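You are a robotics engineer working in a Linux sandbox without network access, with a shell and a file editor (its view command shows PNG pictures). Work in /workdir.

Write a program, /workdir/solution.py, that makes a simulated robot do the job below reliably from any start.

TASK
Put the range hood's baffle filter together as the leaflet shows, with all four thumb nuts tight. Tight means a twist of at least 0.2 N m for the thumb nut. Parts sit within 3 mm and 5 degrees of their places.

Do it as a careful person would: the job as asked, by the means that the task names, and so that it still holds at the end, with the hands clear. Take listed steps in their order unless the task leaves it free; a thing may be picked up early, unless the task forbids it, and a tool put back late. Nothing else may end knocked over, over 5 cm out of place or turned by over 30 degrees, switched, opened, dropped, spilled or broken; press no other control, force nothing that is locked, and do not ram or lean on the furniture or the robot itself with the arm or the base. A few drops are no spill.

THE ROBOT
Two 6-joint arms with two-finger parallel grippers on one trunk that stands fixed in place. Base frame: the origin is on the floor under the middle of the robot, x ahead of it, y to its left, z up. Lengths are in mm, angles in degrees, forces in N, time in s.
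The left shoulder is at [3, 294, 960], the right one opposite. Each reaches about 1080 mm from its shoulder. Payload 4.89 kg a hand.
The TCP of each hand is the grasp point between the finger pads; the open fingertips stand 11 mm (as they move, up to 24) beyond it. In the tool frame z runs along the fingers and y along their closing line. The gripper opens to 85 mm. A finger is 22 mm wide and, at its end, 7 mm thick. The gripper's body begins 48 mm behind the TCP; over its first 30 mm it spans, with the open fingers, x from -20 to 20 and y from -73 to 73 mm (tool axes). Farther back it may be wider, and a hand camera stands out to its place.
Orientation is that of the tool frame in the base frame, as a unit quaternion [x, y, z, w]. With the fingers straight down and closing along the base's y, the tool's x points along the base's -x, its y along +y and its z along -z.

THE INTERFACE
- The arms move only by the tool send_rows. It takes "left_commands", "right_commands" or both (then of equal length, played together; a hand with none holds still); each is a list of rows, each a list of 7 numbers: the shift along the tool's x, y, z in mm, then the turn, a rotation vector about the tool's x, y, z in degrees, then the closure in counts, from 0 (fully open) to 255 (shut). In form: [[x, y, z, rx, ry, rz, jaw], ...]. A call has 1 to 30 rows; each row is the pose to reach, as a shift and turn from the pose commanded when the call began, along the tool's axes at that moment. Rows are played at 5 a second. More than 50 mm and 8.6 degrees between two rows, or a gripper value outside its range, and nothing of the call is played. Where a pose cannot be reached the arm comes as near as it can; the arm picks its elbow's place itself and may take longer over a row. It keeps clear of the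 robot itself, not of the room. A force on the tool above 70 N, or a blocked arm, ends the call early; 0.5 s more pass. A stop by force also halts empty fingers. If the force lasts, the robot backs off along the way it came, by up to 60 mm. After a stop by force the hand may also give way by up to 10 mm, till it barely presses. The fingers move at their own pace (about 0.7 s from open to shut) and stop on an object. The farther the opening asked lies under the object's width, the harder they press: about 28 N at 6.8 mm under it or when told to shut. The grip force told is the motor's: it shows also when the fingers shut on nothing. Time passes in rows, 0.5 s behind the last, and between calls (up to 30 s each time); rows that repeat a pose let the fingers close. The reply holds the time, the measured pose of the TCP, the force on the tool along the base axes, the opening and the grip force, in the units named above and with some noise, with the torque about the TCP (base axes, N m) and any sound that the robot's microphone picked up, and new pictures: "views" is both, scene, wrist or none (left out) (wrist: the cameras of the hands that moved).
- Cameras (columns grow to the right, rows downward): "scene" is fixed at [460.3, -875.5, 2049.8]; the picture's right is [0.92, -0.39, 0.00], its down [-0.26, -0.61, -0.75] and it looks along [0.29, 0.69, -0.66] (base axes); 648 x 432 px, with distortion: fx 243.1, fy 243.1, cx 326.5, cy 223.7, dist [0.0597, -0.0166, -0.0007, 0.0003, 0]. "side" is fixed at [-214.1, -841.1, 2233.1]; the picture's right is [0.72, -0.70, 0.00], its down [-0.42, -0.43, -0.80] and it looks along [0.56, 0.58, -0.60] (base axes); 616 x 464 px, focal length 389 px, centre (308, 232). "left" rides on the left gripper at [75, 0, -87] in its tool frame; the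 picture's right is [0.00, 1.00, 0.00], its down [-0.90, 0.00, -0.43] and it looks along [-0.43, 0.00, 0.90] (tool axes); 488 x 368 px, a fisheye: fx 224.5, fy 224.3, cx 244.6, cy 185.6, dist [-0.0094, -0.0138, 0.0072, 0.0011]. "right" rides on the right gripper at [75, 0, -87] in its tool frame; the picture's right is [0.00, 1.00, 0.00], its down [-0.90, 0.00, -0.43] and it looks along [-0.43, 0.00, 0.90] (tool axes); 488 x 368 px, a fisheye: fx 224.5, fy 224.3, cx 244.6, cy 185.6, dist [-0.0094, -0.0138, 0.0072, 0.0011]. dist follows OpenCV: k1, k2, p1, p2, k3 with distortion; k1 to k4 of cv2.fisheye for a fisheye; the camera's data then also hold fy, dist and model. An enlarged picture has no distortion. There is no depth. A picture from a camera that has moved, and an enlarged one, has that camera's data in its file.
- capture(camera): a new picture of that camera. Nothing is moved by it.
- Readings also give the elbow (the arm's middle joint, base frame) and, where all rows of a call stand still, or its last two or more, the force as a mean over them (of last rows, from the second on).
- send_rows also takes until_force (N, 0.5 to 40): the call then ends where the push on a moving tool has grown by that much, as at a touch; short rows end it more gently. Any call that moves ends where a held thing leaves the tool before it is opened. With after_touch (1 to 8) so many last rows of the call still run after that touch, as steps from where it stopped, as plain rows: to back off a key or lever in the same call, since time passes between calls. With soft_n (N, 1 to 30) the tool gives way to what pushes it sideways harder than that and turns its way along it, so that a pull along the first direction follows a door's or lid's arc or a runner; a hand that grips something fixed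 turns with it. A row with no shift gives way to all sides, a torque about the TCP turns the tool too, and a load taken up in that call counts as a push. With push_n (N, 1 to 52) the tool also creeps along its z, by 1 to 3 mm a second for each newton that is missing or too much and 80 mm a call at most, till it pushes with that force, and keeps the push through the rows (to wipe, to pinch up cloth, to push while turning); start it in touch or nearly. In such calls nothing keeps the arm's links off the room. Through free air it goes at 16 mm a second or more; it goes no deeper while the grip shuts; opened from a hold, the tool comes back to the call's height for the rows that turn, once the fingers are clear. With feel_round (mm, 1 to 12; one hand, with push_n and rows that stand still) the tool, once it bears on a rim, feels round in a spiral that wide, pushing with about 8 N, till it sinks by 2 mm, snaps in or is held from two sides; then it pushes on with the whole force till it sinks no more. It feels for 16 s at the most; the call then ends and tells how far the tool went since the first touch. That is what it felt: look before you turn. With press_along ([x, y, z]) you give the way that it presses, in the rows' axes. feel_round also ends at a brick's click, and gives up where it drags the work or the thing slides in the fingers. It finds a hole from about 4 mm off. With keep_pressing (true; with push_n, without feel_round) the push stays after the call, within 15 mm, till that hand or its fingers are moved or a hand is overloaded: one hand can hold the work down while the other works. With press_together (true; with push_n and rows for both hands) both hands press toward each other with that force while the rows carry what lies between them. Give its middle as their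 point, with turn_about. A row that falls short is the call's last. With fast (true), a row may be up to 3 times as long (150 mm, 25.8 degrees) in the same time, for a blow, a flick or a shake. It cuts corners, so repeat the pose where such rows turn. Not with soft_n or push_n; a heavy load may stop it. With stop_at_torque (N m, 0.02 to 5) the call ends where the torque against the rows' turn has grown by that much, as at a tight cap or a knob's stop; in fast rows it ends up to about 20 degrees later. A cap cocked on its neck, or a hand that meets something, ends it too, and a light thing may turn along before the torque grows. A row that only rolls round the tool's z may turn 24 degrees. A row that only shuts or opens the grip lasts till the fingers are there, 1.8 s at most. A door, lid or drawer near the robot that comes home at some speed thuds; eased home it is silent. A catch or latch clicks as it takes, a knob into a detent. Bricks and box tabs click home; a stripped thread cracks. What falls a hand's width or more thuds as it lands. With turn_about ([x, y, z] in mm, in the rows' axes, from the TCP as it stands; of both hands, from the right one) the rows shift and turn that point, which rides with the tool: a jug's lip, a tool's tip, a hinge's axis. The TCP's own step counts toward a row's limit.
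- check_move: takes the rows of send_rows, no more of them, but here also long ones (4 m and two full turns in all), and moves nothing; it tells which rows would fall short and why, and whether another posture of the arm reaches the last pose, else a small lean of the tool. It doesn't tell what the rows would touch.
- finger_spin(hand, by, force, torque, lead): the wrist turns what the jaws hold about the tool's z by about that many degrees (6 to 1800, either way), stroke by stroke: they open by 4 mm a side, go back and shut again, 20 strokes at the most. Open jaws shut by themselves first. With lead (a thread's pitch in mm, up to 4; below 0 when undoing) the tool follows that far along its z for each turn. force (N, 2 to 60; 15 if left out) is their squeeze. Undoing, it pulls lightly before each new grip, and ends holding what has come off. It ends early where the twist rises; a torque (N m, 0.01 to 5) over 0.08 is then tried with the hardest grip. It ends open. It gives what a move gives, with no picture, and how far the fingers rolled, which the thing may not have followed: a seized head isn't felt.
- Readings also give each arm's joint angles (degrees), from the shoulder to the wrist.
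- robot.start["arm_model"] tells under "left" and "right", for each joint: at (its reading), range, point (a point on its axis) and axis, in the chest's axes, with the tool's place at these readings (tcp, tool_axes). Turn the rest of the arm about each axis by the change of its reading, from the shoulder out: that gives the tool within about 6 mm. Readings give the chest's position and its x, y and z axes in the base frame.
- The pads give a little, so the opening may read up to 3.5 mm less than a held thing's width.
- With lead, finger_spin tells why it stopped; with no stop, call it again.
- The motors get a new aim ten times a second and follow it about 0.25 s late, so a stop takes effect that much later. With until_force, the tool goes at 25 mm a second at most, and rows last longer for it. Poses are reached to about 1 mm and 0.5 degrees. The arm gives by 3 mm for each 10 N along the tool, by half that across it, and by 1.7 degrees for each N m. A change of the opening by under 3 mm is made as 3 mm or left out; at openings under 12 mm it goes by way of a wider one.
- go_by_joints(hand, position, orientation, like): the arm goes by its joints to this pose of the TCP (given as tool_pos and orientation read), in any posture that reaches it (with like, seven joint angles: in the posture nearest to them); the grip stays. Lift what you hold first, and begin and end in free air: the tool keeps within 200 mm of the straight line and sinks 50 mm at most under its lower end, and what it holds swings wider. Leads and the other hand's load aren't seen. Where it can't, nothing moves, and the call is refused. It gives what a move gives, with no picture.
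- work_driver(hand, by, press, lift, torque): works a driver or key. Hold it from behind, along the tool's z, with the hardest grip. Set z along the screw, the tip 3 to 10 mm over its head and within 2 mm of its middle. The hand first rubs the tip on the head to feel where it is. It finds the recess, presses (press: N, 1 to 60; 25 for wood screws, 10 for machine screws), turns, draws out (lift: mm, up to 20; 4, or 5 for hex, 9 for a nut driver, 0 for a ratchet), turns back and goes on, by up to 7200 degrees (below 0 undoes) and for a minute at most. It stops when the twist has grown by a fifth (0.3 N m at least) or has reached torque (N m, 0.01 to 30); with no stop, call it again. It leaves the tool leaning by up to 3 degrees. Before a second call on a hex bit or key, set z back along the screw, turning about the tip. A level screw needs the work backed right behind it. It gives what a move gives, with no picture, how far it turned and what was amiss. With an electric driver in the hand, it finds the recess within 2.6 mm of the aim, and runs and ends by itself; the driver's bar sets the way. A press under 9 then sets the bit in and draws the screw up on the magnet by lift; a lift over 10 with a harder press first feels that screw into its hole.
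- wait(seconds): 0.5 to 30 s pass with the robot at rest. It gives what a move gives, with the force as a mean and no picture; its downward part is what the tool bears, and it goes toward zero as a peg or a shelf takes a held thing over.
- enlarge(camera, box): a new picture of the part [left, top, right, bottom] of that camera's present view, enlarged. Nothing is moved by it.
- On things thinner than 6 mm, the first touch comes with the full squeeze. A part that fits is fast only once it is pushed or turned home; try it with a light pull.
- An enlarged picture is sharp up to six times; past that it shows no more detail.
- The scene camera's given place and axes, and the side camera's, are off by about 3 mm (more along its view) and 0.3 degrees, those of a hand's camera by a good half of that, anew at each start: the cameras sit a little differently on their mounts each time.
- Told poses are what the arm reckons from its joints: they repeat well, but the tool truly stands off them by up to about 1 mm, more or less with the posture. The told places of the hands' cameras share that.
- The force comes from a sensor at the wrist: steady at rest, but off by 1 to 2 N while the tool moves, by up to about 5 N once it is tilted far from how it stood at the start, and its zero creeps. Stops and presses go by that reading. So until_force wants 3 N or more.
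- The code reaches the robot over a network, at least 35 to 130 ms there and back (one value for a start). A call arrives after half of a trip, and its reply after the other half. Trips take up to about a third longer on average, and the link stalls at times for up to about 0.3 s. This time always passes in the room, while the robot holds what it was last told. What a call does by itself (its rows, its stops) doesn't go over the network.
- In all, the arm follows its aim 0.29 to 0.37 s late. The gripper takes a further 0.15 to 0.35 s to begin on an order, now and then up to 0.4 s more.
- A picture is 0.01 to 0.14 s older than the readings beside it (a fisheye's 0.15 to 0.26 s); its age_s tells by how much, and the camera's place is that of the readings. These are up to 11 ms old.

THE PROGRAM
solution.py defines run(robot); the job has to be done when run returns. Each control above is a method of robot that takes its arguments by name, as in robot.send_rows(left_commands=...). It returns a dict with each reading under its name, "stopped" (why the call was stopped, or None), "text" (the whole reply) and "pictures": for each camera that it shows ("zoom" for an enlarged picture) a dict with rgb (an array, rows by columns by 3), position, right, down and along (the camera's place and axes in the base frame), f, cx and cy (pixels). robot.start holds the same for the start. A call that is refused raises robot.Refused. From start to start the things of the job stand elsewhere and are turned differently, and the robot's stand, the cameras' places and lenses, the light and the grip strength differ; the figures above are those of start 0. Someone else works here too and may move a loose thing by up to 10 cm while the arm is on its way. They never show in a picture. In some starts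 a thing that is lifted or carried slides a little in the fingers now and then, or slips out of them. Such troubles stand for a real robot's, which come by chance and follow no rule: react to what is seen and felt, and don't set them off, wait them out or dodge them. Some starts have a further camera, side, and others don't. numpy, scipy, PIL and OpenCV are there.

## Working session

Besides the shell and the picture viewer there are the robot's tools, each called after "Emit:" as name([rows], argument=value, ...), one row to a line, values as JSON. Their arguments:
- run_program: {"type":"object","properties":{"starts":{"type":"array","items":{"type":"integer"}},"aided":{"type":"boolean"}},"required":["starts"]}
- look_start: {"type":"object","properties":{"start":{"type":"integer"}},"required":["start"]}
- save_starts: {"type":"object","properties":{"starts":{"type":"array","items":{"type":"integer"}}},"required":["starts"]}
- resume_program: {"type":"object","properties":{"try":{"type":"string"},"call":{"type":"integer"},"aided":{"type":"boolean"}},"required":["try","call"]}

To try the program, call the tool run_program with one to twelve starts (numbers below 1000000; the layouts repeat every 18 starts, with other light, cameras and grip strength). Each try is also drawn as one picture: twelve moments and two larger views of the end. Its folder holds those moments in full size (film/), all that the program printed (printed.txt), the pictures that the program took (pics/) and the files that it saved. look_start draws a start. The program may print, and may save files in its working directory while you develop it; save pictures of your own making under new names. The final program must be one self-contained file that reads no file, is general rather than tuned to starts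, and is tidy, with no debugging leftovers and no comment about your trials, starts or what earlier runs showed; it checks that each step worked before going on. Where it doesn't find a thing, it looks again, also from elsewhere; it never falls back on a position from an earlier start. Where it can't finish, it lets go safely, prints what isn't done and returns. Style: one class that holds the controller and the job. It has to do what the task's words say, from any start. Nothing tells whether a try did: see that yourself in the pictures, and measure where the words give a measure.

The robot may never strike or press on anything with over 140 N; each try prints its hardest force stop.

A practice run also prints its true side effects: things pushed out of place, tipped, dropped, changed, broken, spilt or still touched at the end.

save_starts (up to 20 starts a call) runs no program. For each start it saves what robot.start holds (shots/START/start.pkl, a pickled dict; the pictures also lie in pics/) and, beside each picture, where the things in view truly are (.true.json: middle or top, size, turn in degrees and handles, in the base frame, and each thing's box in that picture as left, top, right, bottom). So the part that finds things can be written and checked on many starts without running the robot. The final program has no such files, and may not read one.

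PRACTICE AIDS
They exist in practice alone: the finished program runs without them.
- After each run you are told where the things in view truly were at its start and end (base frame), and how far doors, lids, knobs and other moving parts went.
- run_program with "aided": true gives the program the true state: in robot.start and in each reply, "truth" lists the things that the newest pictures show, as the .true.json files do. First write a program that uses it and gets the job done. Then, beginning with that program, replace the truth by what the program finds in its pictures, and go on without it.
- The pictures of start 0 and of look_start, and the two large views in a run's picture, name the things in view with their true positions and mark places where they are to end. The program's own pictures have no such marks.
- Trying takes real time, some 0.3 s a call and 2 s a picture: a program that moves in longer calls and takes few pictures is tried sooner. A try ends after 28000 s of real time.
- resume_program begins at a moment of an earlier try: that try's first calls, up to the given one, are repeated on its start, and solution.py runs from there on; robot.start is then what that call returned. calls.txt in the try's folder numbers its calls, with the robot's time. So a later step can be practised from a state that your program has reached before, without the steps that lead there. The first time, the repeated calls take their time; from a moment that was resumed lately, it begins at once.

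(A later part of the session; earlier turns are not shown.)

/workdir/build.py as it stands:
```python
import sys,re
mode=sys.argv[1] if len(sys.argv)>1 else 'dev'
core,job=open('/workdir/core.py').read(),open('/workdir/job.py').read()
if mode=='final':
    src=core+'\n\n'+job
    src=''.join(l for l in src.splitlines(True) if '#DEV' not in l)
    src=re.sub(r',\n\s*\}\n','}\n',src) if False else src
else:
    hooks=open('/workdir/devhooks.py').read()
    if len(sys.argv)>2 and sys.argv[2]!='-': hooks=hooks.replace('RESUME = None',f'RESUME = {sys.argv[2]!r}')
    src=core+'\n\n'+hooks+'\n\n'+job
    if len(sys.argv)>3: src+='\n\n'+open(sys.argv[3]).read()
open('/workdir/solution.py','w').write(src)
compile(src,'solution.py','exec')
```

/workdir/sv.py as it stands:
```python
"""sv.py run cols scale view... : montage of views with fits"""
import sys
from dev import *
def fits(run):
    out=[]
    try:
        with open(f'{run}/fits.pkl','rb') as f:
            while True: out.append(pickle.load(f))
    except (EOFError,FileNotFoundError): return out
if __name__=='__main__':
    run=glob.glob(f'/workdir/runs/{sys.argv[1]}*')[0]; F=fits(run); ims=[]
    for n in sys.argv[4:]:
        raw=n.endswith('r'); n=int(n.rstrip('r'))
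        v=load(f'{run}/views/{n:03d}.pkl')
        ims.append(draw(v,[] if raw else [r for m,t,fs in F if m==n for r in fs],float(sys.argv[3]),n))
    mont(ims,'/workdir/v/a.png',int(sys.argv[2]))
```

```bash
cd /workdir && awk '/CHECKPOINT 11/,/TROUBLE/' runs/019_start6/log.txt | grep -v "^ seen" | cut -c1-210 | tail -58
```

```text
 held free 0.66 [ 0.45 0.14 0.61 -0.06 0.97 -0. ]
 held 0.66 0.66 [ 1.03 0.13 0. -0.01 0. -0. ]
 frame free 0.64 [ 0.66 -0.48 0.16 0.01 0.04 0.17]
 frame 0.69 [ 0.45 -0.56 0.29 0. 0. 0.01]
 move right [864.4 -16.6 818.8 101.5 0. ] miss [ 0.89 -0.39 -0.57 0.18 -0.14 0.13] F [0.0, -0.2, 0.3] T [0.02, 0.0, 0.0] w 26.5 19.1 None 658.0 
 view 74
 held free 0.64 [-0.55 -0.03 0.56 0. 2.56 0. ]
 held 0.63 0.63 [ 0.17 -0.02 0. -0. -0. -0. ]
 frame free 0.75 [0.21 0.11 0.23 0.03 0.04 0.13]
 frame 0.74 [0.06 0.06 0.37 0.01 0. 0. ]
 move right [864.5 -16.7 818.8 101.5 -0. ] miss [ 0.35 0.26 -0.37 0.18 -0.15 0.14] F [-0.4, -0.4, 0.1] T [0.06, -0.06, -0.01] w 26.5 19.5 None 659.2 
 move right [864.5 -16.7 801.3 101.5 -0. ] miss [-0.18 -0.15 -7.37 0.27 -0.22 0.14] F [-0.4, -0.7, 0.3] T [0.07, -0.02, -0.02] w 26.5 19.6 stopped in row 9 (right hand): TOUCH 661.7 
insert nut (0, 0) gap 0 short 5.87 [-0.18 -0.15 -5.87 0.27 -0.22 0.14]
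 move right [864. -14. 808.7 -72.6 0.2] miss [-0.92 0.16 0.8 0.39 -0.21 -0.3 ] F [-1.4, -3.2, 5.2] T [-0.02, -0.02, 0.02] w 26.0 19.0 None 667.3 
 move right [864. -14. 815.7 -72.6 0.2] miss [-0.87 0.06 7.8 0.33 -0.31 -0.21] F [-1.0, -0.9, -0.4] T [0.05, -0.02, -0.03] w 26.0 18.6 stopped in row 8 (right hand): TOUCH 669.6 
 move right [864.3 -14.8 807.9 -72.4 0.5] miss [ 1.21 0.17 0.19 0.33 -0. -0.1 ] F [-0.3, -0.3, 0.0] T [0.04, -0.05, -0.01] w 39.5 0.2 None 671.0 
 move right [864.7 -16.2 804.3 101.5 0. ] miss [-0.8 -0.06 0.14 -0.15 -0.18 0.05] F [-0.3, -0.1, 0.6] T [0.01, -0.04, -0.02] w 39.5 0.1 None 676.6 
 stroke [864.4 -15.8 803.7 -90.5 0.1] [0.1, -0.4, 0.2] [0.0, 0.08, 0.01] 26.5 None 679.9 
 stroke [864.4 -15.6 804.3 101.6 -0. ] [-0.3, 0.0, 0.3] [-0.01, -0.03, -0.02] 37.2 None 682.9 
 stroke [864.4 -15.8 803.8 -90.3 0.1] [-0.6, -0.6, -0.1] [0.03, -0.04, 0.01] 26.8 None 686.3 
 stroke [864.5 -15.5 804.2 101.4 0.2] [0.3, -0.5, 0.0] [0.06, 0.04, -0.01] 36.8 None 689.1 
 stroke [864.4 -15.8 803.8 -90.5 -0.1] [-0.8, -0.7, 0.0] [0.02, -0.07, 0.02] 26.8 None 692.0 
 stroke [864.3 -15.6 804.3 101.4 0.1] [0.1, -0.2, -0.7] [0.03, 0.02, -0.01] 36.8 None 695.0 
 stroke [864.4 -15.7 803.7 -90.4 0.2] [-0.6, -0.9, 0.5] [0.11, -0.1, 0.01] 26.0 None 698.3 
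 stroke [864.4 -15.4 804. 101.8 0.2] [-0.5, -0.2, -0.1] [0.03, -0.07, -0.01] 37.2 None 701.3 
 stroke [864.2 -16.2 803.6 -90.5 -0.1] [-0.7, -1.1, 0.6] [0.1, -0.03, 0.01] 26.8 None 704.9 
 stroke [864.4 -15.9 804.3 101.4 0.1] [-0.1, -0.7, 0.5] [0.1, -0.01, -0.02] 36.8 None 707.8 
 stroke [864.2 -15.3 803.8 -90.3 -0.1] [-0.2, -0.4, 0.0] [0.06, -0.03, 0.02] 26.5 None 711.4 
 stroke [864.2 -15.1 804.1 101.4 0.1] [-0.2, -0.3, 0.3] [0.04, -0.04, -0.01] 37.5 None 714.9 
 stroke [864.3 -15.7 803.6 -90.4 0. ] [-0.8, -1.8, -0.3] [0.2, -0.07, 0.01] 26.8 None 718.2 
 stroke [864.5 -15.4 804.2 101.6 0.1] [0.1, -0.8, 0.7] [0.11, 0.01, -0.01] 36.8 None 721.1 
 stroke [863.9 -15.3 803.8 -90.4 -0. ] [-0.6, -0.9, -0.2] [0.08, -0.02, 0.01] 26.8 None 724.1 
 stroke [863.9 -15. 804.3 101.4 0.2] [0.0, -0.4, 0.2] [0.04, 0.0, -0.03] 36.8 None 727.3 
 stroke [863.9 -15.7 803.9 -90.4 -0. ] [-0.2, -0.3, 0.2] [-0.06, 0.09, 0.02] 26.5 None 730.9 
 stroke [864.3 -15.6 804.4 101.7 0.1] [0.1, -0.5, 0.0] [0.07, 0.02, -0.01] 37.5 None 733.8 
 move right [864.3 -15.6 804.4 101.7 0.1] miss [ 0. 0. 0.2 -0.07 0. 0.09] F [0.0, -0.3, 0.0] T [0.05, 0.0, -0.01] w 37.5 0.1 None 735.2 
 move right [864.7 -16.2 804.3 101.5 0. ] miss [-0.04 -0.31 0.24 -0.07 -0.09 -0.11] F [0.2, 0.0, -0.1] T [0.0, 0.02, -0.02] w 37.5 0.0 None 736.2 
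spin [864.5 -14.5 803. -30.9 0.6] ['clock: 778.7', 'right_contact_force: [0.0, -0.5, -0.3]', 'right_gripper_width: 40.8', 'fingers rolled: 400.0', 'strokes: 6'] 
 move right [864.7 -16.2 804.3 101.5 0. ] miss [ 0.35 0.79 0.64 -0.45 -0.37 -0.11] F [-0.4, -0.4, 0.4] T [0.06, -0.06, -0.02] w 40.8 0.0 None 783.1 
spin [863.8 -15.3 803.8 -57.7 -0. ] ['clock: 829.3', 'right_contact_force: [0.2, -0.9, -0.4]', 'right_gripper_width: 40.5', 'fingers rolled: 400.0', 'strokes: 6'] 
 move right [864.7 -16.2 804.3 101.5 0. ] miss [-0.06 -0.22 0.44 0.16 0.02 0.05] F [0.2, -0.1, 0.1] T [0.03, 0.02, -0.02] w 40.5 0.0 None 834.6 
spin [864.2 -14.8 803.6 -96.6 0.1] ['clock: 889.2', 'right_contact_force: [-0.2, -0.8, -0.1]', 'right_gripper_width: 40.8', 'fingers rolled: 400.0', 'strokes: 7'] 
 move right [864.7 -16.2 804.3 101.5 0. ] miss [-0.13 -0.33 0.54 0.12 -0.4 -0.2 ] F [0.0, -0.8, 0.0] T [0.11, 0.01, -0.02] w 40.8 0.1 None 895.4 
spin [864.4 -15.7 803.9 -58.6 0.3] ['clock: 948.6', 'right_contact_force: [-0.2, -0.3, 0.0]', 'right_gripper_width: 40.5', 'fingers rolled: 400.0', 'strokes: 6'] 
 move right [864.7 -16.2 804.3 101.5 0. ] miss [-0.47 -0.2 0.34 -0.13 -0.34 0.3 ] F [-0.1, -0.9, -0.4] T [0.13, 0.0, -0.03] w 40.5 0.2 None 953.8 
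spin [ 864.4 -14.8 803.7 -117.3 0.4] ['clock: 987.3', 'right_contact_force: [-0.1, -0.5, 0.2]', 'right_gripper_width: 40.8', 'fingers rolled: 400.0', 'strokes: 4'] 
 move right [864.7 -16.2 804.3 101.5 0. ] miss [-0.27 -0.67 -0.06 0.19 -0.31 0.3 ] F [0.0, -0.7, 0.5] T [0.1, -0.01, -0.02] w 40.8 0.0 None 994.1 
spin [ 864.9 -14.6 804. -117.8 0.2] ['clock: 1018.4', 'right_contact_force: [-0.4, -0.7, 0.3]', 'right_gripper_width: 40.8', 'fingers rolled: 400.0', 'strokes: 3'] 
 move right [864.7 -16.2 804.3 101.5 0. ] miss [-0.67 0.27 0.04 -0.15 -0.18 0.05] F [0.1, -0.8, 0.5] T [0.13, 0.02, -0.02] w 40.8 0.0 None 1025.2 
spin [ 864.2 -15.5 804. -118.2 0. ] ['clock: 1049.3', 'right_contact_force: [0.1, -1.0, 0.5]', 'right_gripper_width: 40.8', 'fingers rolled: 400.0', 'strokes: 3'] 
 move right [ 864.2 -15.5 836. -118.2 0. ] miss [-0.52 0.51 0.7 0.16 -0. -0. ] F [-0.2, -1.2, 0.2] T [0.17, -0.04, -0.03] w 40.8 0.0 None 1050.8 
 move right [864.2 -15.6 835.8 13.6 0. ] miss [-0.17 -0.23 0.29 -0.31 -0.25 0.08] F [-0.2, -1.1, 0.2] T [0.17, -0.03, -0.02] w 0.0 15.5 None 1055.2 
 move right [864.1 -15.5 828.9 101.5 0. ] miss [-0.11 0.31 0.3 0.18 -0.15 -0.2 ] F [-0.2, -0.9, 0.0] T [0.13, -0.01, -0.01] w 0.0 15.8 None 1059.4 
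 move right [864.1 -15.5 822.9 101.5 0. ] miss [-0.05 0.02 -0.2 0.18 -0.15 -0.2 ] F [-0.2, -1.1, 0.3] T [0.16, -0.02, -0.01] w 0.0 15.4 None 1060.6 
 move right [864.1 -15.5 804.9 101.5 0. ] miss [ 0.44 0.12 -10.1 0.18 -0.15 -0.2 ] F [0.5, -0.9, 1.2] T [0.13, 0.07, 0.0] w 0.0 15.7 stopped in row 13 (right hand): TOUCH 1063.8 
feel 0.1
 move right [864.1 -16. 839.7 101.7 0.1] miss [ 0.02 -0.1 0.6 -0.11 0.38 -0. ] F [-0.5, -1.1, -0.2] T [0.15, -0.08, -0.02] w 0.0 15.4 None 1064.8 
TROUBLE
```

```bash
cd /workdir && python3 sv.py 019_start6 3 1.3 72 73 74 75r 78r 80r; awk '/CHECKPOINT 13/,/CHECKPOINT 14/' runs/019_start8/log.txt | grep  "stroke\|spin\|insert" | cut -c1-210 | tail -24
```

```text
insert nut (0, 0) gap 0 short 5.26 [ 0.25 0.32 -5.26 0.08 0.08 0.11]
 stroke [ 733.4 -33.7 804.5 -105.2 -0.2] [-0.6, -0.8, 0.9] [0.04, -0.04, 0.03] 26.9 None 1109.1 
 stroke [733.2 -33.6 804.6 87.1 -0.2] [-0.3, -1.2, 0.9] [0.15, -0.03, 0.01] 36.8 None 1112.1 
 stroke [ 733.5 -33.6 803.9 -105. -0.2] [0.3, -1.1, 0.4] [0.12, 0.05, 0.04] 26.2 None 1115.8 
 stroke [733.5 -33.6 804. 87. 0.1] [0.0, -1.4, 0.5] [0.17, 0.01, 0.01] 37.4 None 1118.6 
 stroke [ 733.4 -33.5 803.7 -105. -0.2] [0.4, -1.1, 0.9] [0.14, 0.05, -0.02] 26.2 None 1127.0 
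 stroke [733.4 -33.4 804.3 86.8 0.2] [-0.1, -1.0, 0.5] [0.12, 0.0, 0.0] 36.8 None 1130.7 
 stroke [ 733.3 -33.8 803.8 -105. -0. ] [-0.3, -1.1, 1.1] [0.1, 0.02, 0.04] 26.9 None 1134.0 
 stroke [733.2 -33.7 804. 87. 0. ] [-0.1, -0.7, 0.5] [0.07, 0.0, 0.0] 36.8 None 1136.8 
 stroke [ 733.3 -33.6 803.5 -105. -0.2] [-0.2, -1.2, -0.7] [0.15, -0.06, 0.0] 25.9 None 1140.6 
 stroke [733.3 -33.4 804.3 86.8 -0.2] [-0.5, -1.1, 0.3] [0.14, -0.05, 0.01] 36.8 None 1144.5 
 stroke [ 733.2 -33.7 803.7 -104.8 -0.1] [-0.4, -0.8, 0.8] [0.09, -0.01, 0.01] 26.9 None 1149.2 
 stroke [733.4 -33.7 804.8 86.8 -0.1] [-0.4, -1.1, 0.7] [0.13, -0.05, 0.0] 36.8 None 1153.1 
 stroke [ 733.2 -33.6 804.3 -105. -0.2] [0.0, -1.1, 0.4] [0.1, 0.02, 0.03] 26.9 None 1156.3 
 stroke [733.5 -34. 804.4 86.8 -0.1] [-0.4, -1.1, 0.7] [0.12, -0.04, 0.0] 36.8 None 1159.3 
 stroke [ 733.3 -33.5 803.7 -105.2 -0.1] [-1.4, -0.6, 0.6] [0.12, -0.02, 0.03] 26.2 None 1163.3 
 stroke [733.4 -33.2 804.6 86.9 -0. ] [0.1, -1.5, 0.5] [0.18, 0.02, 0.0] 37.4 None 1166.3 
 stroke [ 733.3 -33.3 804.1 -105. -0.1] [0.5, 0.1, 1.1] [0.07, -0.05, 0.03] 26.9 None 1170.1 
 stroke [733.5 -33.4 804.3 87.1 -0.1] [-0.3, -1.5, 0.7] [0.19, -0.02, 0.0] 37.1 None 1173.1 
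spin [ 733.2 -33.3 803.9 -133.3 -0.2] ['clock: 1198.6', 'right_contact_force: [-0.2, -1.1, 0.4]', 'right_gripper_width: 40.2', 'fingers rolled: 400.0', 'strokes: 3'] 
spin [ 733. -33.3 802.9 -133. -0.3] ['clock: 1231.4', 'right_contact_force: [-0.8, -1.0, 0.4]', 'right_gripper_width: 40.2', 'fingers rolled: 400.0', 'strokes: 3'] 
spin [732.8 -33.4 805.2 -73.7 -0.3] ['clock: 1272.0', 'right_contact_force: [-0.5, -0.8, 0.4]', 'right_gripper_width: 40.9', 'fingers rolled: 400.0', 'strokes: 5'] 
spin [733.1 -33.5 804.4 -5.2 -0.2] ['clock: 1308.0', 'right_contact_force: [-0.4, -0.6, 0.4]', 'right_gripper_width: 41.3', 'fingers rolled: 246.0', 'strokes: 4', 'stopped: the twist at the wrist rose to the to
```

View /workdir/v/a.png

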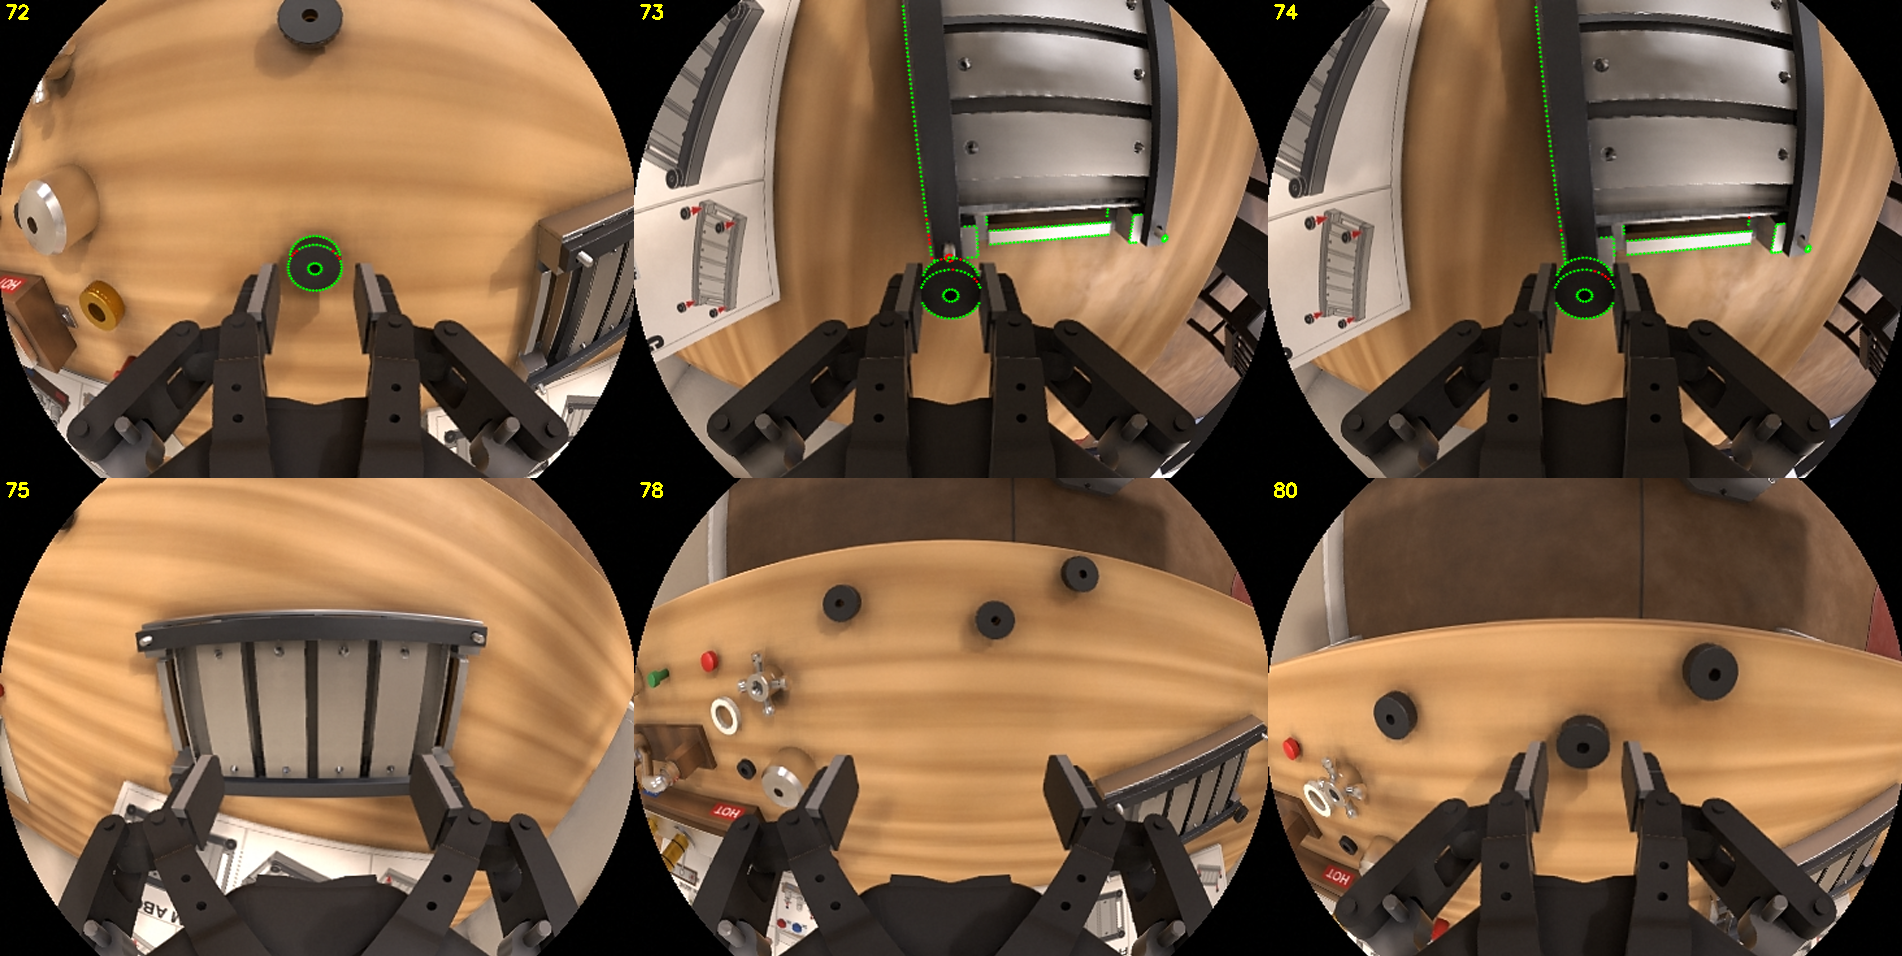

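```bash
cd /workdir && wc -l core.py job.py devhooks.py build.py && cat core.py
```

```text
  462 core.py
  584 job.py
   25 devhooks.py
   14 build.py
 1085 total
import itertools

import cv2
import numpy as np
from scipy.optimize import least_squares
from scipy.spatial.transform import Rotation

# ---------------------------------------------------------------- poses

UP = np.array([0.0, 0.0, 1.0])


def pose(place=(0, 0, 0), turn=None):
    """A 4 x 4 pose from a place and a rotation matrix."""
    result = np.eye(4)
    result[:3, 3] = place
    if turn is not None:
        result[:3, :3] = turn
    return result


def rotation(vector):
    """The matrix of a rotation vector in degrees."""
    return cv2.Rodrigues(np.radians(np.asarray(vector, float)))[0]


def moved(where, step):
    """The pose shifted by step[:3] and turned by step[3:], in its own axes."""
    return where @ pose(step[:3], rotation(step[3:]))


def step_between(start, end):
    """The step with which moved() leads from one pose to the other."""
    change = np.linalg.inv(start) @ end
    return np.r_[change[:3, 3], Rotation.from_matrix(change[:3, :3]).as_rotvec(degrees=True)]


def level(x, y, z, yaw=0.0):
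    """The pose of a thing that lies flat."""
    return pose((x, y, z), rotation([0, 0, yaw]))


def yaw_of(where):
    """The heading of a thing or a tool, told from its y axis."""
    return np.degrees(np.arctan2(-where[0, 1], where[1, 1]))


def wrapped(angle, period=360):
    return (angle + period / 2) % period - period / 2


def apply(where, points):
    return np.asarray(points, float) @ where[:3, :3].T + where[:3, 3]


def raised(where, height):
    return pose((0, 0, height)) @ where


def swung(where, pivot, angle):
    """The pose turned about the upright through a point."""
    foot = np.array([*pivot[:2], 0])
    return level(*foot, angle) @ pose(-foot) @ where


def apart(a, b):
    """The level distance between two poses."""
    return np.linalg.norm(a[:2, 3] - b[:2, 3])


def downward(x, y, z, yaw=0.0, pitch=0.0):
    """A tool pose with the fingers down. At yaw 0 the camera is on the robot's side; pitch swings the tips away from it."""
    return level(x, y, z, yaw) @ pose(turn=rotation([0, 180 - pitch, 0]))


def stance_of(tool):
    """The five numbers from which downward() makes this tool pose."""
    return np.r_[tool[:3, 3], yaw_of(tool), np.degrees(np.arcsin(-tool[2, 0]))]


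# ---------------------------------------------------------------- the robot

ARM_BASE = {"left": np.array([60.0, 420.0, 960.0]), "right": np.array([60.0, -420.0, 960.0])}
ARM_LENGTH, ARM_OFFSET, WRIST_LINK, WRIST_TO_TCP = 817.0, 134.0, 100.0, 242.0
WIDE_OPEN = 85.0
RIB_SETBACK = 6.5  # the fingers are thin for this far from their tips; behind that each has a rib on its back


def reaches(hand, tool, stretch=0.987):
    """Whether the arm gets the tool there within that share of its length, and with its wrist's roll well in range."""
    wrist = tool[:3, 3] - WRIST_TO_TCP * tool[:3, 2] - ARM_BASE[hand]
    aside = np.arcsin(min(1.0, ARM_OFFSET / np.hypot(*wrist[:2])))
    heading = np.arctan2(wrist[1], wrist[0]) + (aside if hand == "left" else -aside)
    across = np.array([-np.sin(heading), np.cos(heading), 0])
    link = np.cross(tool[:3, 2], across)
    forearm_end = wrist - across * (wrist @ across) - WRIST_LINK * link / np.linalg.norm(link)
    return np.linalg.norm(forearm_end) <= stretch * ARM_LENGTH and abs(wrapped(yaw_of(tool) - np.degrees(heading))) < 125


def drawn_in(hand, tool):
    """The tool pose, drawn toward the arm's base as far as it takes to be reached."""
    way = (ARM_BASE[hand] - tool[:3, 3]) * (1, 1, 0)
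    nearer = (pose(way / np.linalg.norm(way) * distance) @ tool for distance in range(0, 300, 2))
    return next((where for where in nearer if reaches(hand, where)), tool)


def jaw_counts(opening):
    return round(3 * (WIDE_OPEN - opening))


def fingertip(opening):
    """How far the fingertips stand beyond the TCP at this opening."""
    return np.interp(opening, [0, 25, 36, 48, 58, 72, 85], [24.2, 23.8, 22.9, 21.2, 19.2, 15.5, 11.0])


def hand_boxes(opening):
    """Boxes round the fingers, their links and the gripper's body, in the tool frame."""
    half, tip = opening / 2, fingertip(opening)
    one_side = np.array([[(-11.5, half - 0.5, tip - 39), (11.5, half + 7.5, tip + 0.5)],
                         [(-8, half + 6, tip - 45), (8, half + 14.5, tip - RIB_SETBACK)],
                         [(-20, half / 2 + 4, -90), (20, half + 35, tip - 42)],
                         [(-40, 0, -140), (24, 42, -52)]])
    return np.sort(np.vstack([one_side, one_side * (1, -1, 1)]), axis=1)


def box_points(boxes, count=3):
    """A grid of points through each of the boxes."""
    shares = np.array(list(itertools.product(np.linspace(0, 1, count), repeat=3)))
    return np.vstack([low + shares * (high - low) for low, high in np.asarray(boxes, float)])


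def hand_points(opening):
    """Points all over the hand, its camera included, in the tool frame."""
    return box_points([*hand_boxes(opening), [(24, -22, -110), (95, 22, -70)]])


# ---------------------------------------------------------------- the parts
# Each part's origin is the middle of its underside. Troughs, covers and bars are long in x; the frame is long in y.


def line(a, b, weight=1.0, spacing=2.5):
    """Samples of a straight edge. Columns: point, tangent, the way it has to face to be seen, weight."""
    a, b = np.array(a, float), np.array(b, float)
    length = np.linalg.norm(b - a)
    count = max(2, int(length / spacing))
    shares = ((np.arange(count) + 0.5) / count)[:, None]
    return np.hstack([a + shares * (b - a), np.tile(np.r_[(b - a) / length, UP, weight], (count, 1))])


def ring(x, y, z, radius, count, foot=False):
    """Samples of a level circle; the foot of a cylinder shows on its near side only."""
    angle = (np.arange(count) + 0.5) * 2 * np.pi / count
    out = np.stack([np.cos(angle), np.sin(angle), 0 * angle], 1)
    facing = out if foot else np.tile(UP, (count, 1))
    return np.hstack([(x, y, z) + radius * out, np.cross(UP, out), facing, np.ones((count, 1))])


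def plain_end(x, half_width, z):
    """Samples just inside a part's end, where its face is plain: contrast there speaks against a fit."""
    return np.vstack([line((x - inset, 0, z), (x - inset, half_width, z), -2.5) for inset in np.arange(2, 9, 1.2)])


def mirrored(size, edges, boxes):
    """A whole shape from the edges and the solid boxes of its quarter at positive x and y."""
    edges, boxes = np.vstack(edges), np.array(boxes, float)
    signs = [np.array([sx, sy, 1.0]) for sx in (1, -1) for sy in (1, -1)]
    return {"size": np.array(size, float),
            "edges": np.vstack([edges * np.r_[sign, sign, sign, 1] for sign in signs]),
            "boxes": np.unique(np.sort(np.vstack([boxes * sign for sign in signs]), axis=1), axis=0)}


FLOOR, CROSSPIECE, DIVIDER, RIM, STUD_TIP = 5.0, 12.0, 25.0, 27.0, 46.0

SHAPES = {
    "frame": mirrored(
        (160, 268, RIM),
        [line((80.1, 0, RIM), (80.1, 134, RIM), 0.5), line((80, 0, -1), (80, 134, -1), 0.3), line((76.1, 0, RIM), (76.1, 114, RIM), 0.5),
         line((44.1, 0, FLOOR - 0.3), (44.1, 124, FLOOR - 0.3)), line((52.1, 114, RIM), (52.1, 134, RIM)),
         line((52, 113.8, RIM), (76, 113.8, RIM)), line((52, 134.2, RIM), (80, 134.2, RIM)), ring(68.2, 123, STUD_TIP, 2, 10),
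         *(line((0, y, CROSSPIECE - 0.3), (44, y, CROSSPIECE - 0.3)) for y in (124.5, 134.2)),
         *(line((55, y + side, DIVIDER), (76, y + side, DIVIDER)) for y in (23, 69) for side in (-2.6, 2.6))],
        [[(76.1, -134, 0), (80, 134, RIM)], [(44.1, -134, 0), (76.1, 134, FLOOR - 0.3)], [(52.1, 114, 0), (76.1, 134, RIM)],
         [(-44, 124.5, 0), (44, 134, CROSSPIECE - 0.3)], [(65, 120, 0), (71, 126, STUD_TIP)],
         *([(46, y - 2.5, 0), (76, y + 2.5, DIVIDER)] for y in (23, 69))]),
    "trough": mirrored(
        (150, 36, 15),
        [line((0, 18, 15), (75, 18, 15)), line((0, 16.2, 15), (75, 16.2, 15)), line((0, 18, 0), (75, 18, 0), 0.5),
         line((75.2, 0, 1.8), (75.2, 16, 1.8), 2, 1.5), plain_end(75, 12, 1.8)],
        [[(-75, 16.2, 0), (75, 18, 15)], [(-75, -18, 0), (75, 18, 1.8)]]),
    "cover": mirrored(
        (150, 36, 15),
        [line((0, 18, 15), (75, 18, 15)), line((0, 18, 0), (75, 18, 0), 0.5), line((75, 0, 15), (75, 17, 15), 1, 1.5),
         ring(51, 0, 15, 3.2, 12)[:6], plain_end(75, 12, 15)],
        [[(-75, -18, 0), (75, 18, 15)]]),
    "bar": mirrored(
        (268, 16, 9),
        [*(line((0, 8, z), (134, 8, z)) for z in (0, 9)), *(line((134, 0, z), (134, 8, z), 2, 1.5) for z in (0, 9)),
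         ring(123, 0, 9, 3.7, 16)[:8]],
        [[(-134, -8, 0), (134, 8, 9)]]),
    "nut": mirrored(
        (27, 27, 15),
        [ring(0, 0, 15, 13.4, 48)[:12], ring(0, 0, 4.8, 13.4, 48, foot=True)[:12], ring(0, 0, 15, 3.3, 16)[:4]],
        [[(-9.5, -9.5, 5), (9.5, 9.5, 15)]]),
}

# The leaflet's steps in their order: each part's kind and its seat in the frame. A nut's yaw is where the hand begins to turn it.
STEPS = ([("trough", level(0, y, FLOOR)) for y in (-92, -46, 0, 46, 92)]
         + [("cover", level(0, y, RIM - 15)) for y in (69, 23, -23, -69)]
         + [("bar", level(x, 0, RIM, 90)) for x in (-68, 68)]
         + [("nut", level(x, y, RIM + 9, 85)) for x, y in ((68, 123), (-68, -123), (-68, 123), (68, -123))])


def footprint(kind, where, margin=0.0):
    """The corners of a part's outline on the table."""
    half = SHAPES[kind]["size"] / 2 + margin
    return apply(where, half * [(1, 1, 0), (1, -1, 0), (-1, -1, 0), (-1, 1, 0)])[:, :2].astype(np.float32)


def overlap(a, b):
    """How much of the smaller of two outlines lies within the other."""
    return cv2.intersectConvexConvex(a, b)[0] / min(cv2.contourArea(a), cv2.contourArea(b))


# ---------------------------------------------------------------- pictures


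def make_view(picture, tool, opening, mount):
    """What is needed of a hand camera's picture; mount corrects the camera's told pose."""
    axes = Rotation.from_matrix(np.stack([picture["right"], picture["down"], picture["along"]], 1)).as_matrix()
    told = pose(picture["position"], axes)
    return {"rgb": cv2.GaussianBlur(np.asarray(picture["rgb"], np.float32), (0, 0), 0.7),
            "told": told, "camera": told @ mount, "tool": tool, "opening": opening,
            "focal": np.array([picture["f"], picture.get("fy", picture["f"])]),
            "centre": np.array([picture["cx"], picture["cy"]]) - 0.6,
            "dist": np.array(picture["dist"]) if picture.get("model") == "fisheye" else None}


def project(view, points):
    """The pixels of base-frame points."""
    local = (points - view["camera"][:3, 3]) @ view["camera"][:3, :3]
    if view["dist"] is None:
        flat = local[..., :2] / np.maximum(local[..., 2:], 1e-3)
    else:
        radius = np.hypot(local[..., 0], local[..., 1]) + 1e-9
        angle = np.arctan2(radius, local[..., 2])
        bent = angle * np.polyval(np.r_[view["dist"][::-1], 1], angle ** 2)
        flat = local[..., :2] * (bent / radius)[..., None]
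    return flat * view["focal"] + view["centre"]


def in_picture(view, pixels, margin):
    height, width = view["rgb"].shape[:2]
    inside = np.all((pixels > margin) & (pixels < np.array([width, height]) - 1 - margin), axis=-1)
    if view["dist"] is not None:
        inside &= np.linalg.norm(pixels - view["centre"], axis=-1) < width / 2 - 5 - margin
    return inside


def in_sight(view, points, solids=(), margin=1):
    """Which points the picture shows, past the hand and the solids (pairs of kind and pose)."""
    seen = in_picture(view, project(view, points), margin)
    for boxes, where in [(hand_boxes(view["opening"]), view["tool"])] + [(SHAPES[kind]["boxes"], at) for kind, at in solids]:
        back = np.linalg.inv(where)
        eye = apply(back, view["camera"][:3, 3])
        rays = apply(back, points) - eye
        scale = 1 / np.where(np.abs(rays) < 1e-9, 1e-9, rays)
        for low, high in boxes:
            a, b = (low + 0.25 - eye) * scale, (high - 0.25 - eye) * scale
            enter, leave = np.minimum(a, b).max(-1), np.maximum(a, b).min(-1)
            seen &= ~((enter < leave) & (enter < 1) & (leave > 0))
    return seen


def sample(view, pixels):
    """The colours at a two-dimensional array of pixels."""
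    pixels = pixels.astype(np.float32)
    return cv2.remap(view["rgb"], pixels[..., 0], pixels[..., 1], cv2.INTER_LINEAR, borderMode=cv2.BORDER_REPLICATE)


# ---------------------------------------------------------------- laying a shape on a picture's edges

PROFILE_STEP = 0.5


def edge_profiles(view, kind, where, solids, reach, plain=False):
    """For each visible edge sample, the picture's contrast along the edge's normal, reach mm to either side."""
    edges = SHAPES[kind]["edges"]
    points = apply(where, edges[:, :3])
    to_eye = view["camera"][:3, 3] - points
    seen = (np.sum(edges[:, 6:9] @ where[:3, :3].T * to_eye, 1) > 0) & ((edges[:, 9] > 0) | plain)
    seen &= in_sight(view, points, [(kind, where), *solids], margin=4)
    if seen.sum() < 8:
        return None
    edges, points = edges[seen], points[seen]
    pixels = project(view, points)
    along = project(view, points + 0.5 * edges[:, 3:6] @ where[:3, :3].T) - pixels
    along /= np.linalg.norm(along, axis=1, keepdims=True) + 1e-9
    normal = along[:, ::-1] * (1, -1)
    slope = np.stack([np.sum((project(view, apply(moved(where, step), edges[:, :3])) - pixels) * normal, 1) / 0.05
                      for step in 0.05 * np.eye(6)], 1)
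    per_mm = view["focal"][0] / np.linalg.norm(to_eye[seen], axis=1)
    count = int(np.ceil((reach * per_mm.max() + 3) / PROFILE_STEP))
    offsets = np.arange(-count - 1, count + 2) * PROFILE_STEP
    grid = pixels[:, None] + offsets[None, :, None] * normal[:, None]
    colours = np.mean([sample(view, grid + shift * (per_mm[:, None] * along)[:, None])
                       for shift in (-0.6, -0.3, 0, 0.3, 0.6)], axis=0)
    change = (colours[:, 2:] - colours[:, :-2]) / (2 * PROFILE_STEP)
    contrast = np.hypot(change.mean(2), change[..., 0] - change[..., 2]) / (colours.mean((1, 2))[:, None] + 30)
    contrast *= in_picture(view, grid[:, 1:-1], 1)
    return {"points": edges[:, :3], "weight": edges[:, 9], "pixels": pixels, "normal": normal, "slope": slope,
            "per_mm": per_mm, "offsets": offsets[1:-1], "contrast": contrast,
            "index": np.flatnonzero(seen),  #DEV
            }


def strength(contrast):
    return contrast / (contrast + 0.05)


def best_step(profile, steps, blur):
    """Of the trial steps, the one that lays the most edge samples on contrast."""
    score = strength(profile["contrast"]).astype(np.float32)
    score = cv2.GaussianBlur(score, (0, 1), max(blur * np.median(profile["per_mm"]), 0.4) / PROFILE_STEP)
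    index = np.rint((steps @ profile["slope"].T - profile["offsets"][0]) / PROFILE_STEP).astype(int)
    index = np.clip(index, 0, score.shape[1] - 1)
    return steps[np.argmax(score[np.arange(len(score)), index] @ profile["weight"])]


def nearest_edges(profile, expected, gate):
    """For each sample, the offset and the strength of the best contrast peak near the expected offset."""
    contrast, offsets = profile["contrast"], profile["offsets"]
    before, here, after = contrast[:, :-2], contrast[:, 1:-1], contrast[:, 2:]
    peak = (here >= before) & (here > after)
    at = offsets[1:-1] + PROFILE_STEP * 0.5 * (before - after) / np.minimum(before - 2 * here + after, -1e-9)
    score = np.where(peak, strength(here) * np.exp(-0.5 * ((at - expected[:, None]) / gate[:, None]) ** 2), 0)
    rows, best = np.arange(len(score)), score.argmax(1)
    return np.where(score[rows, best] > 1e-4, at[rows, best], expected), score[rows, best]


def fit(view, kind, guess, search, give, solids=()):
    """Lay a part's shape on the picture's edges.

    search tells how far from the guess to look, and give how freely the last fit may yield: both for the
    shifts along and the turns about the part's own axes. The quality is 0 where too little is in view.
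    """
    unseen = {"pose": guess, "quality": 0.0}
    where, search = guess, np.array(search, float)
    while (reach := search[:3].max()) > 0.7:
        sweep = np.radians(search[3:].max()) * SHAPES[kind]["size"].max() / 2
        profile = edge_profiles(view, kind, where, solids, 1.5 * reach + sweep, plain=True)
        if profile is None:
            return unseen
        steps = np.stack(np.meshgrid(*(np.linspace(-far, far, 13 if far else 1) for far in search)), -1).reshape(-1, 6)
        where = moved(where, best_step(profile, steps, reach / 8))
        search = search / 3.5
    prior = 1 / np.array(give, float) ** 2
    for gates in ((1.0, 0.7, 0.5), (0.5, 0.35, 0.3, 0.3)):
        profile = edge_profiles(view, kind, where, solids, 2.5)
        if profile is None:
            return unseen
        so_far, step, slope = step_between(guess, where), np.zeros(6), profile["slope"]
        for gate in gates:
            found, score = nearest_edges(profile, slope @ step, np.hypot(gate * profile["per_mm"], 0.6))
            weight = profile["weight"] * score / (0.25 * np.hypot(profile["per_mm"], 2.5)) ** 2
            step = np.linalg.solve(slope.T @ (slope * weight[:, None]) + np.diag(prior), slope.T @ (weight * found) - prior * so_far)
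        where = moved(where, step)
    return {"pose": where, "quality": np.average(score, weights=profile["weight"]), "points": profile["points"],
            "pixels": profile["pixels"] + found[:, None] * profile["normal"], "normal": profile["normal"], "weight": weight,
            "index": profile["index"], "score": score,  #DEV
            }


def fit_lying(view, kind, guess, reach, solids=(), sink=0.3):
    """Fit a part that lies flat, within reach mm of the guess and about sink mm of its height."""
    swing = 0 if kind == "nut" else min(reach / 2, 4)
    return fit(view, kind, guess, (reach, reach, 0, 0, 0, swing), (20, 20, sink, 0.1, 0.1, 10), solids)


# ---------------------------------------------------------------- finding things from above

CELL = 2.0


def top_view(view, height, solids=()):
    """The picture laid flat at this height: where each cell lies, if it is seen, and how unlike the wood and how dark it is."""
    eye = view["camera"][:3, 3]
    span = min(1.5 * (eye[2] - height), 420)
    offsets = np.arange(-span, span, CELL)
    points = np.stack(np.meshgrid(eye[0] + offsets, eye[1] + offsets, height), -1)[:, :, 0]
    seen = in_sight(view, points, solids)
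    colour = sample(view, project(view, points)) + 4
    warmth = (colour[..., 0] - colour[..., 2]) / (colour[..., 0] + colour[..., 2])
    light = colour.mean(2)
    wood = seen & (warmth >= np.percentile(warmth[seen], 70))
    wood &= light >= np.percentile(light[wood], 20)
    return {"points": points, "seen": seen,
            "foreign": np.clip((0.85 - warmth / np.median(warmth[wood])) / 0.35, 0, 1),
            "gaudy": warmth > 1.3 * np.median(warmth[wood]),
            "dark": np.clip((0.68 - light / np.median(light[wood])) / 0.2, 0, 1)}


# Outlines seen from above: the least score, the boxes (x from, x to, y from, y to) that show the thing, and those that show wood.
OUTLINES = {
    "channel": (0.68, [(-72, 72, -15, 15)], [(-70, 70, 23, 29), (-70, 70, -29, -23), (81, 89, -14, 14), (-89, -81, -14, 14)]),
    "bar": (0.72, [(-131, 131, -5, 5)], [(-130, 130, 13, 19), (-130, 130, -19, -13), (139, 149, -6, 6), (-149, -139, -6, 6)]),
    "frame": (0.5, [(52, 76, -130, 130), (-76, -52, -130, 130), (-40, 40, 127, 132), (-40, 40, -132, -127)],
              [(88, 96, -130, 130), (-96, -88, -130, 130), (-76, 76, 142, 150), (-76, 76, -150, -142)]),
}


def box_means(image, box):
    """For every cell, the image's mean over a box placed relative to that cell."""
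    x0, x1, y0, y1 = np.rint(np.array(box) / CELL).astype(int)
    means = cv2.blur(image, (x1 - x0 + 1, y1 - y0 + 1), anchor=(0, 0))
    return cv2.warpAffine(means, np.float32([[1, 0, -x0], [0, 1, -y0]]), image.shape[::-1], borderValue=0.5)


def peaks(score, least):
    """The cells where the score is at least so high, and higher than all round."""
    return zip(*np.nonzero((score >= least) & (score >= cv2.dilate(score, np.ones((13, 13), np.uint8)))))


def find_outlines(flat, names):
    """Places where the named outlines stand out from the wood, as (score, name, x, y, yaw)."""
    image = np.where(flat["seen"], flat["foreign"], 0.5).astype(np.float32)
    pad = image.shape[0] // 5
    image = cv2.copyMakeBorder(image, pad, pad, pad, pad, cv2.BORDER_CONSTANT, value=0.5)
    size = image.shape[::-1]
    best = {name: np.full(image.shape, -1, np.float32) for name in names}
    best_yaw = {name: np.zeros(image.shape) for name in names}
    for yaw in np.arange(-90, 90, 2.5):
        turn = cv2.getRotationMatrix2D((size[0] / 2, size[1] / 2), yaw, 1)
        turned = cv2.warpAffine(image, turn, size, borderValue=0.5)
        for name in names:
            thing, wood = (sum(box_means(turned, box) for box in boxes) / len(boxes) for boxes in OUTLINES[name][1:])
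            score = cv2.warpAffine(thing - wood, turn, size, flags=cv2.INTER_LINEAR | cv2.WARP_INVERSE_MAP)
            best_yaw[name][score > best[name]] = yaw
            best[name] = np.maximum(best[name], score)
    left, top = flat["points"][0, 0, :2] - pad * CELL
    return [(best[name][row, column], name, left + column * CELL, top + row * CELL, best_yaw[name][row, column])
            for name in names for row, column in peaks(best[name], OUTLINES[name][0])]


def find_discs(flat):
    """Places of dark grey discs of a nut's size, as (score, name, x, y, yaw)."""
    disc = np.where(flat["seen"], flat["foreign"] * (0.3 + 0.7 * flat["dark"]), 0.4).astype(np.float32)
    around = np.where(flat["seen"], flat["foreign"], 0.3).astype(np.float32)
    radius = np.hypot(*np.mgrid[-12:13, -12:13]) * CELL
    inner, outer = (radius > 7) & (radius <= 12.5), (radius >= 18) & (radius <= 23)
    score = cv2.filter2D(disc, -1, inner / inner.sum()) - 2 * cv2.filter2D(around, -1, outer / outer.sum())
    return [(score[cell], "nut", *flat["points"][cell][:2], 0.0) for cell in peaks(score, 0.35)]


def shows_holes(view, where):
    """Whether a channel lying there has a cover's holes on top; None where their places are out of sight."""
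    contrasts = []
    for x in (-51, 51):
        points = apply(where, np.vstack([ring(x, 0, 15, radius, 12)[:, :3] for radius in (1.2, 7)]))
        if in_sight(view, points).all():
            light = sample(view, project(view, points)[None])[0].mean(1)
            contrasts.append(1 - light[:12].mean() / np.median(light[12:]))
    return np.mean(contrasts) > 0.09 if contrasts else None
```

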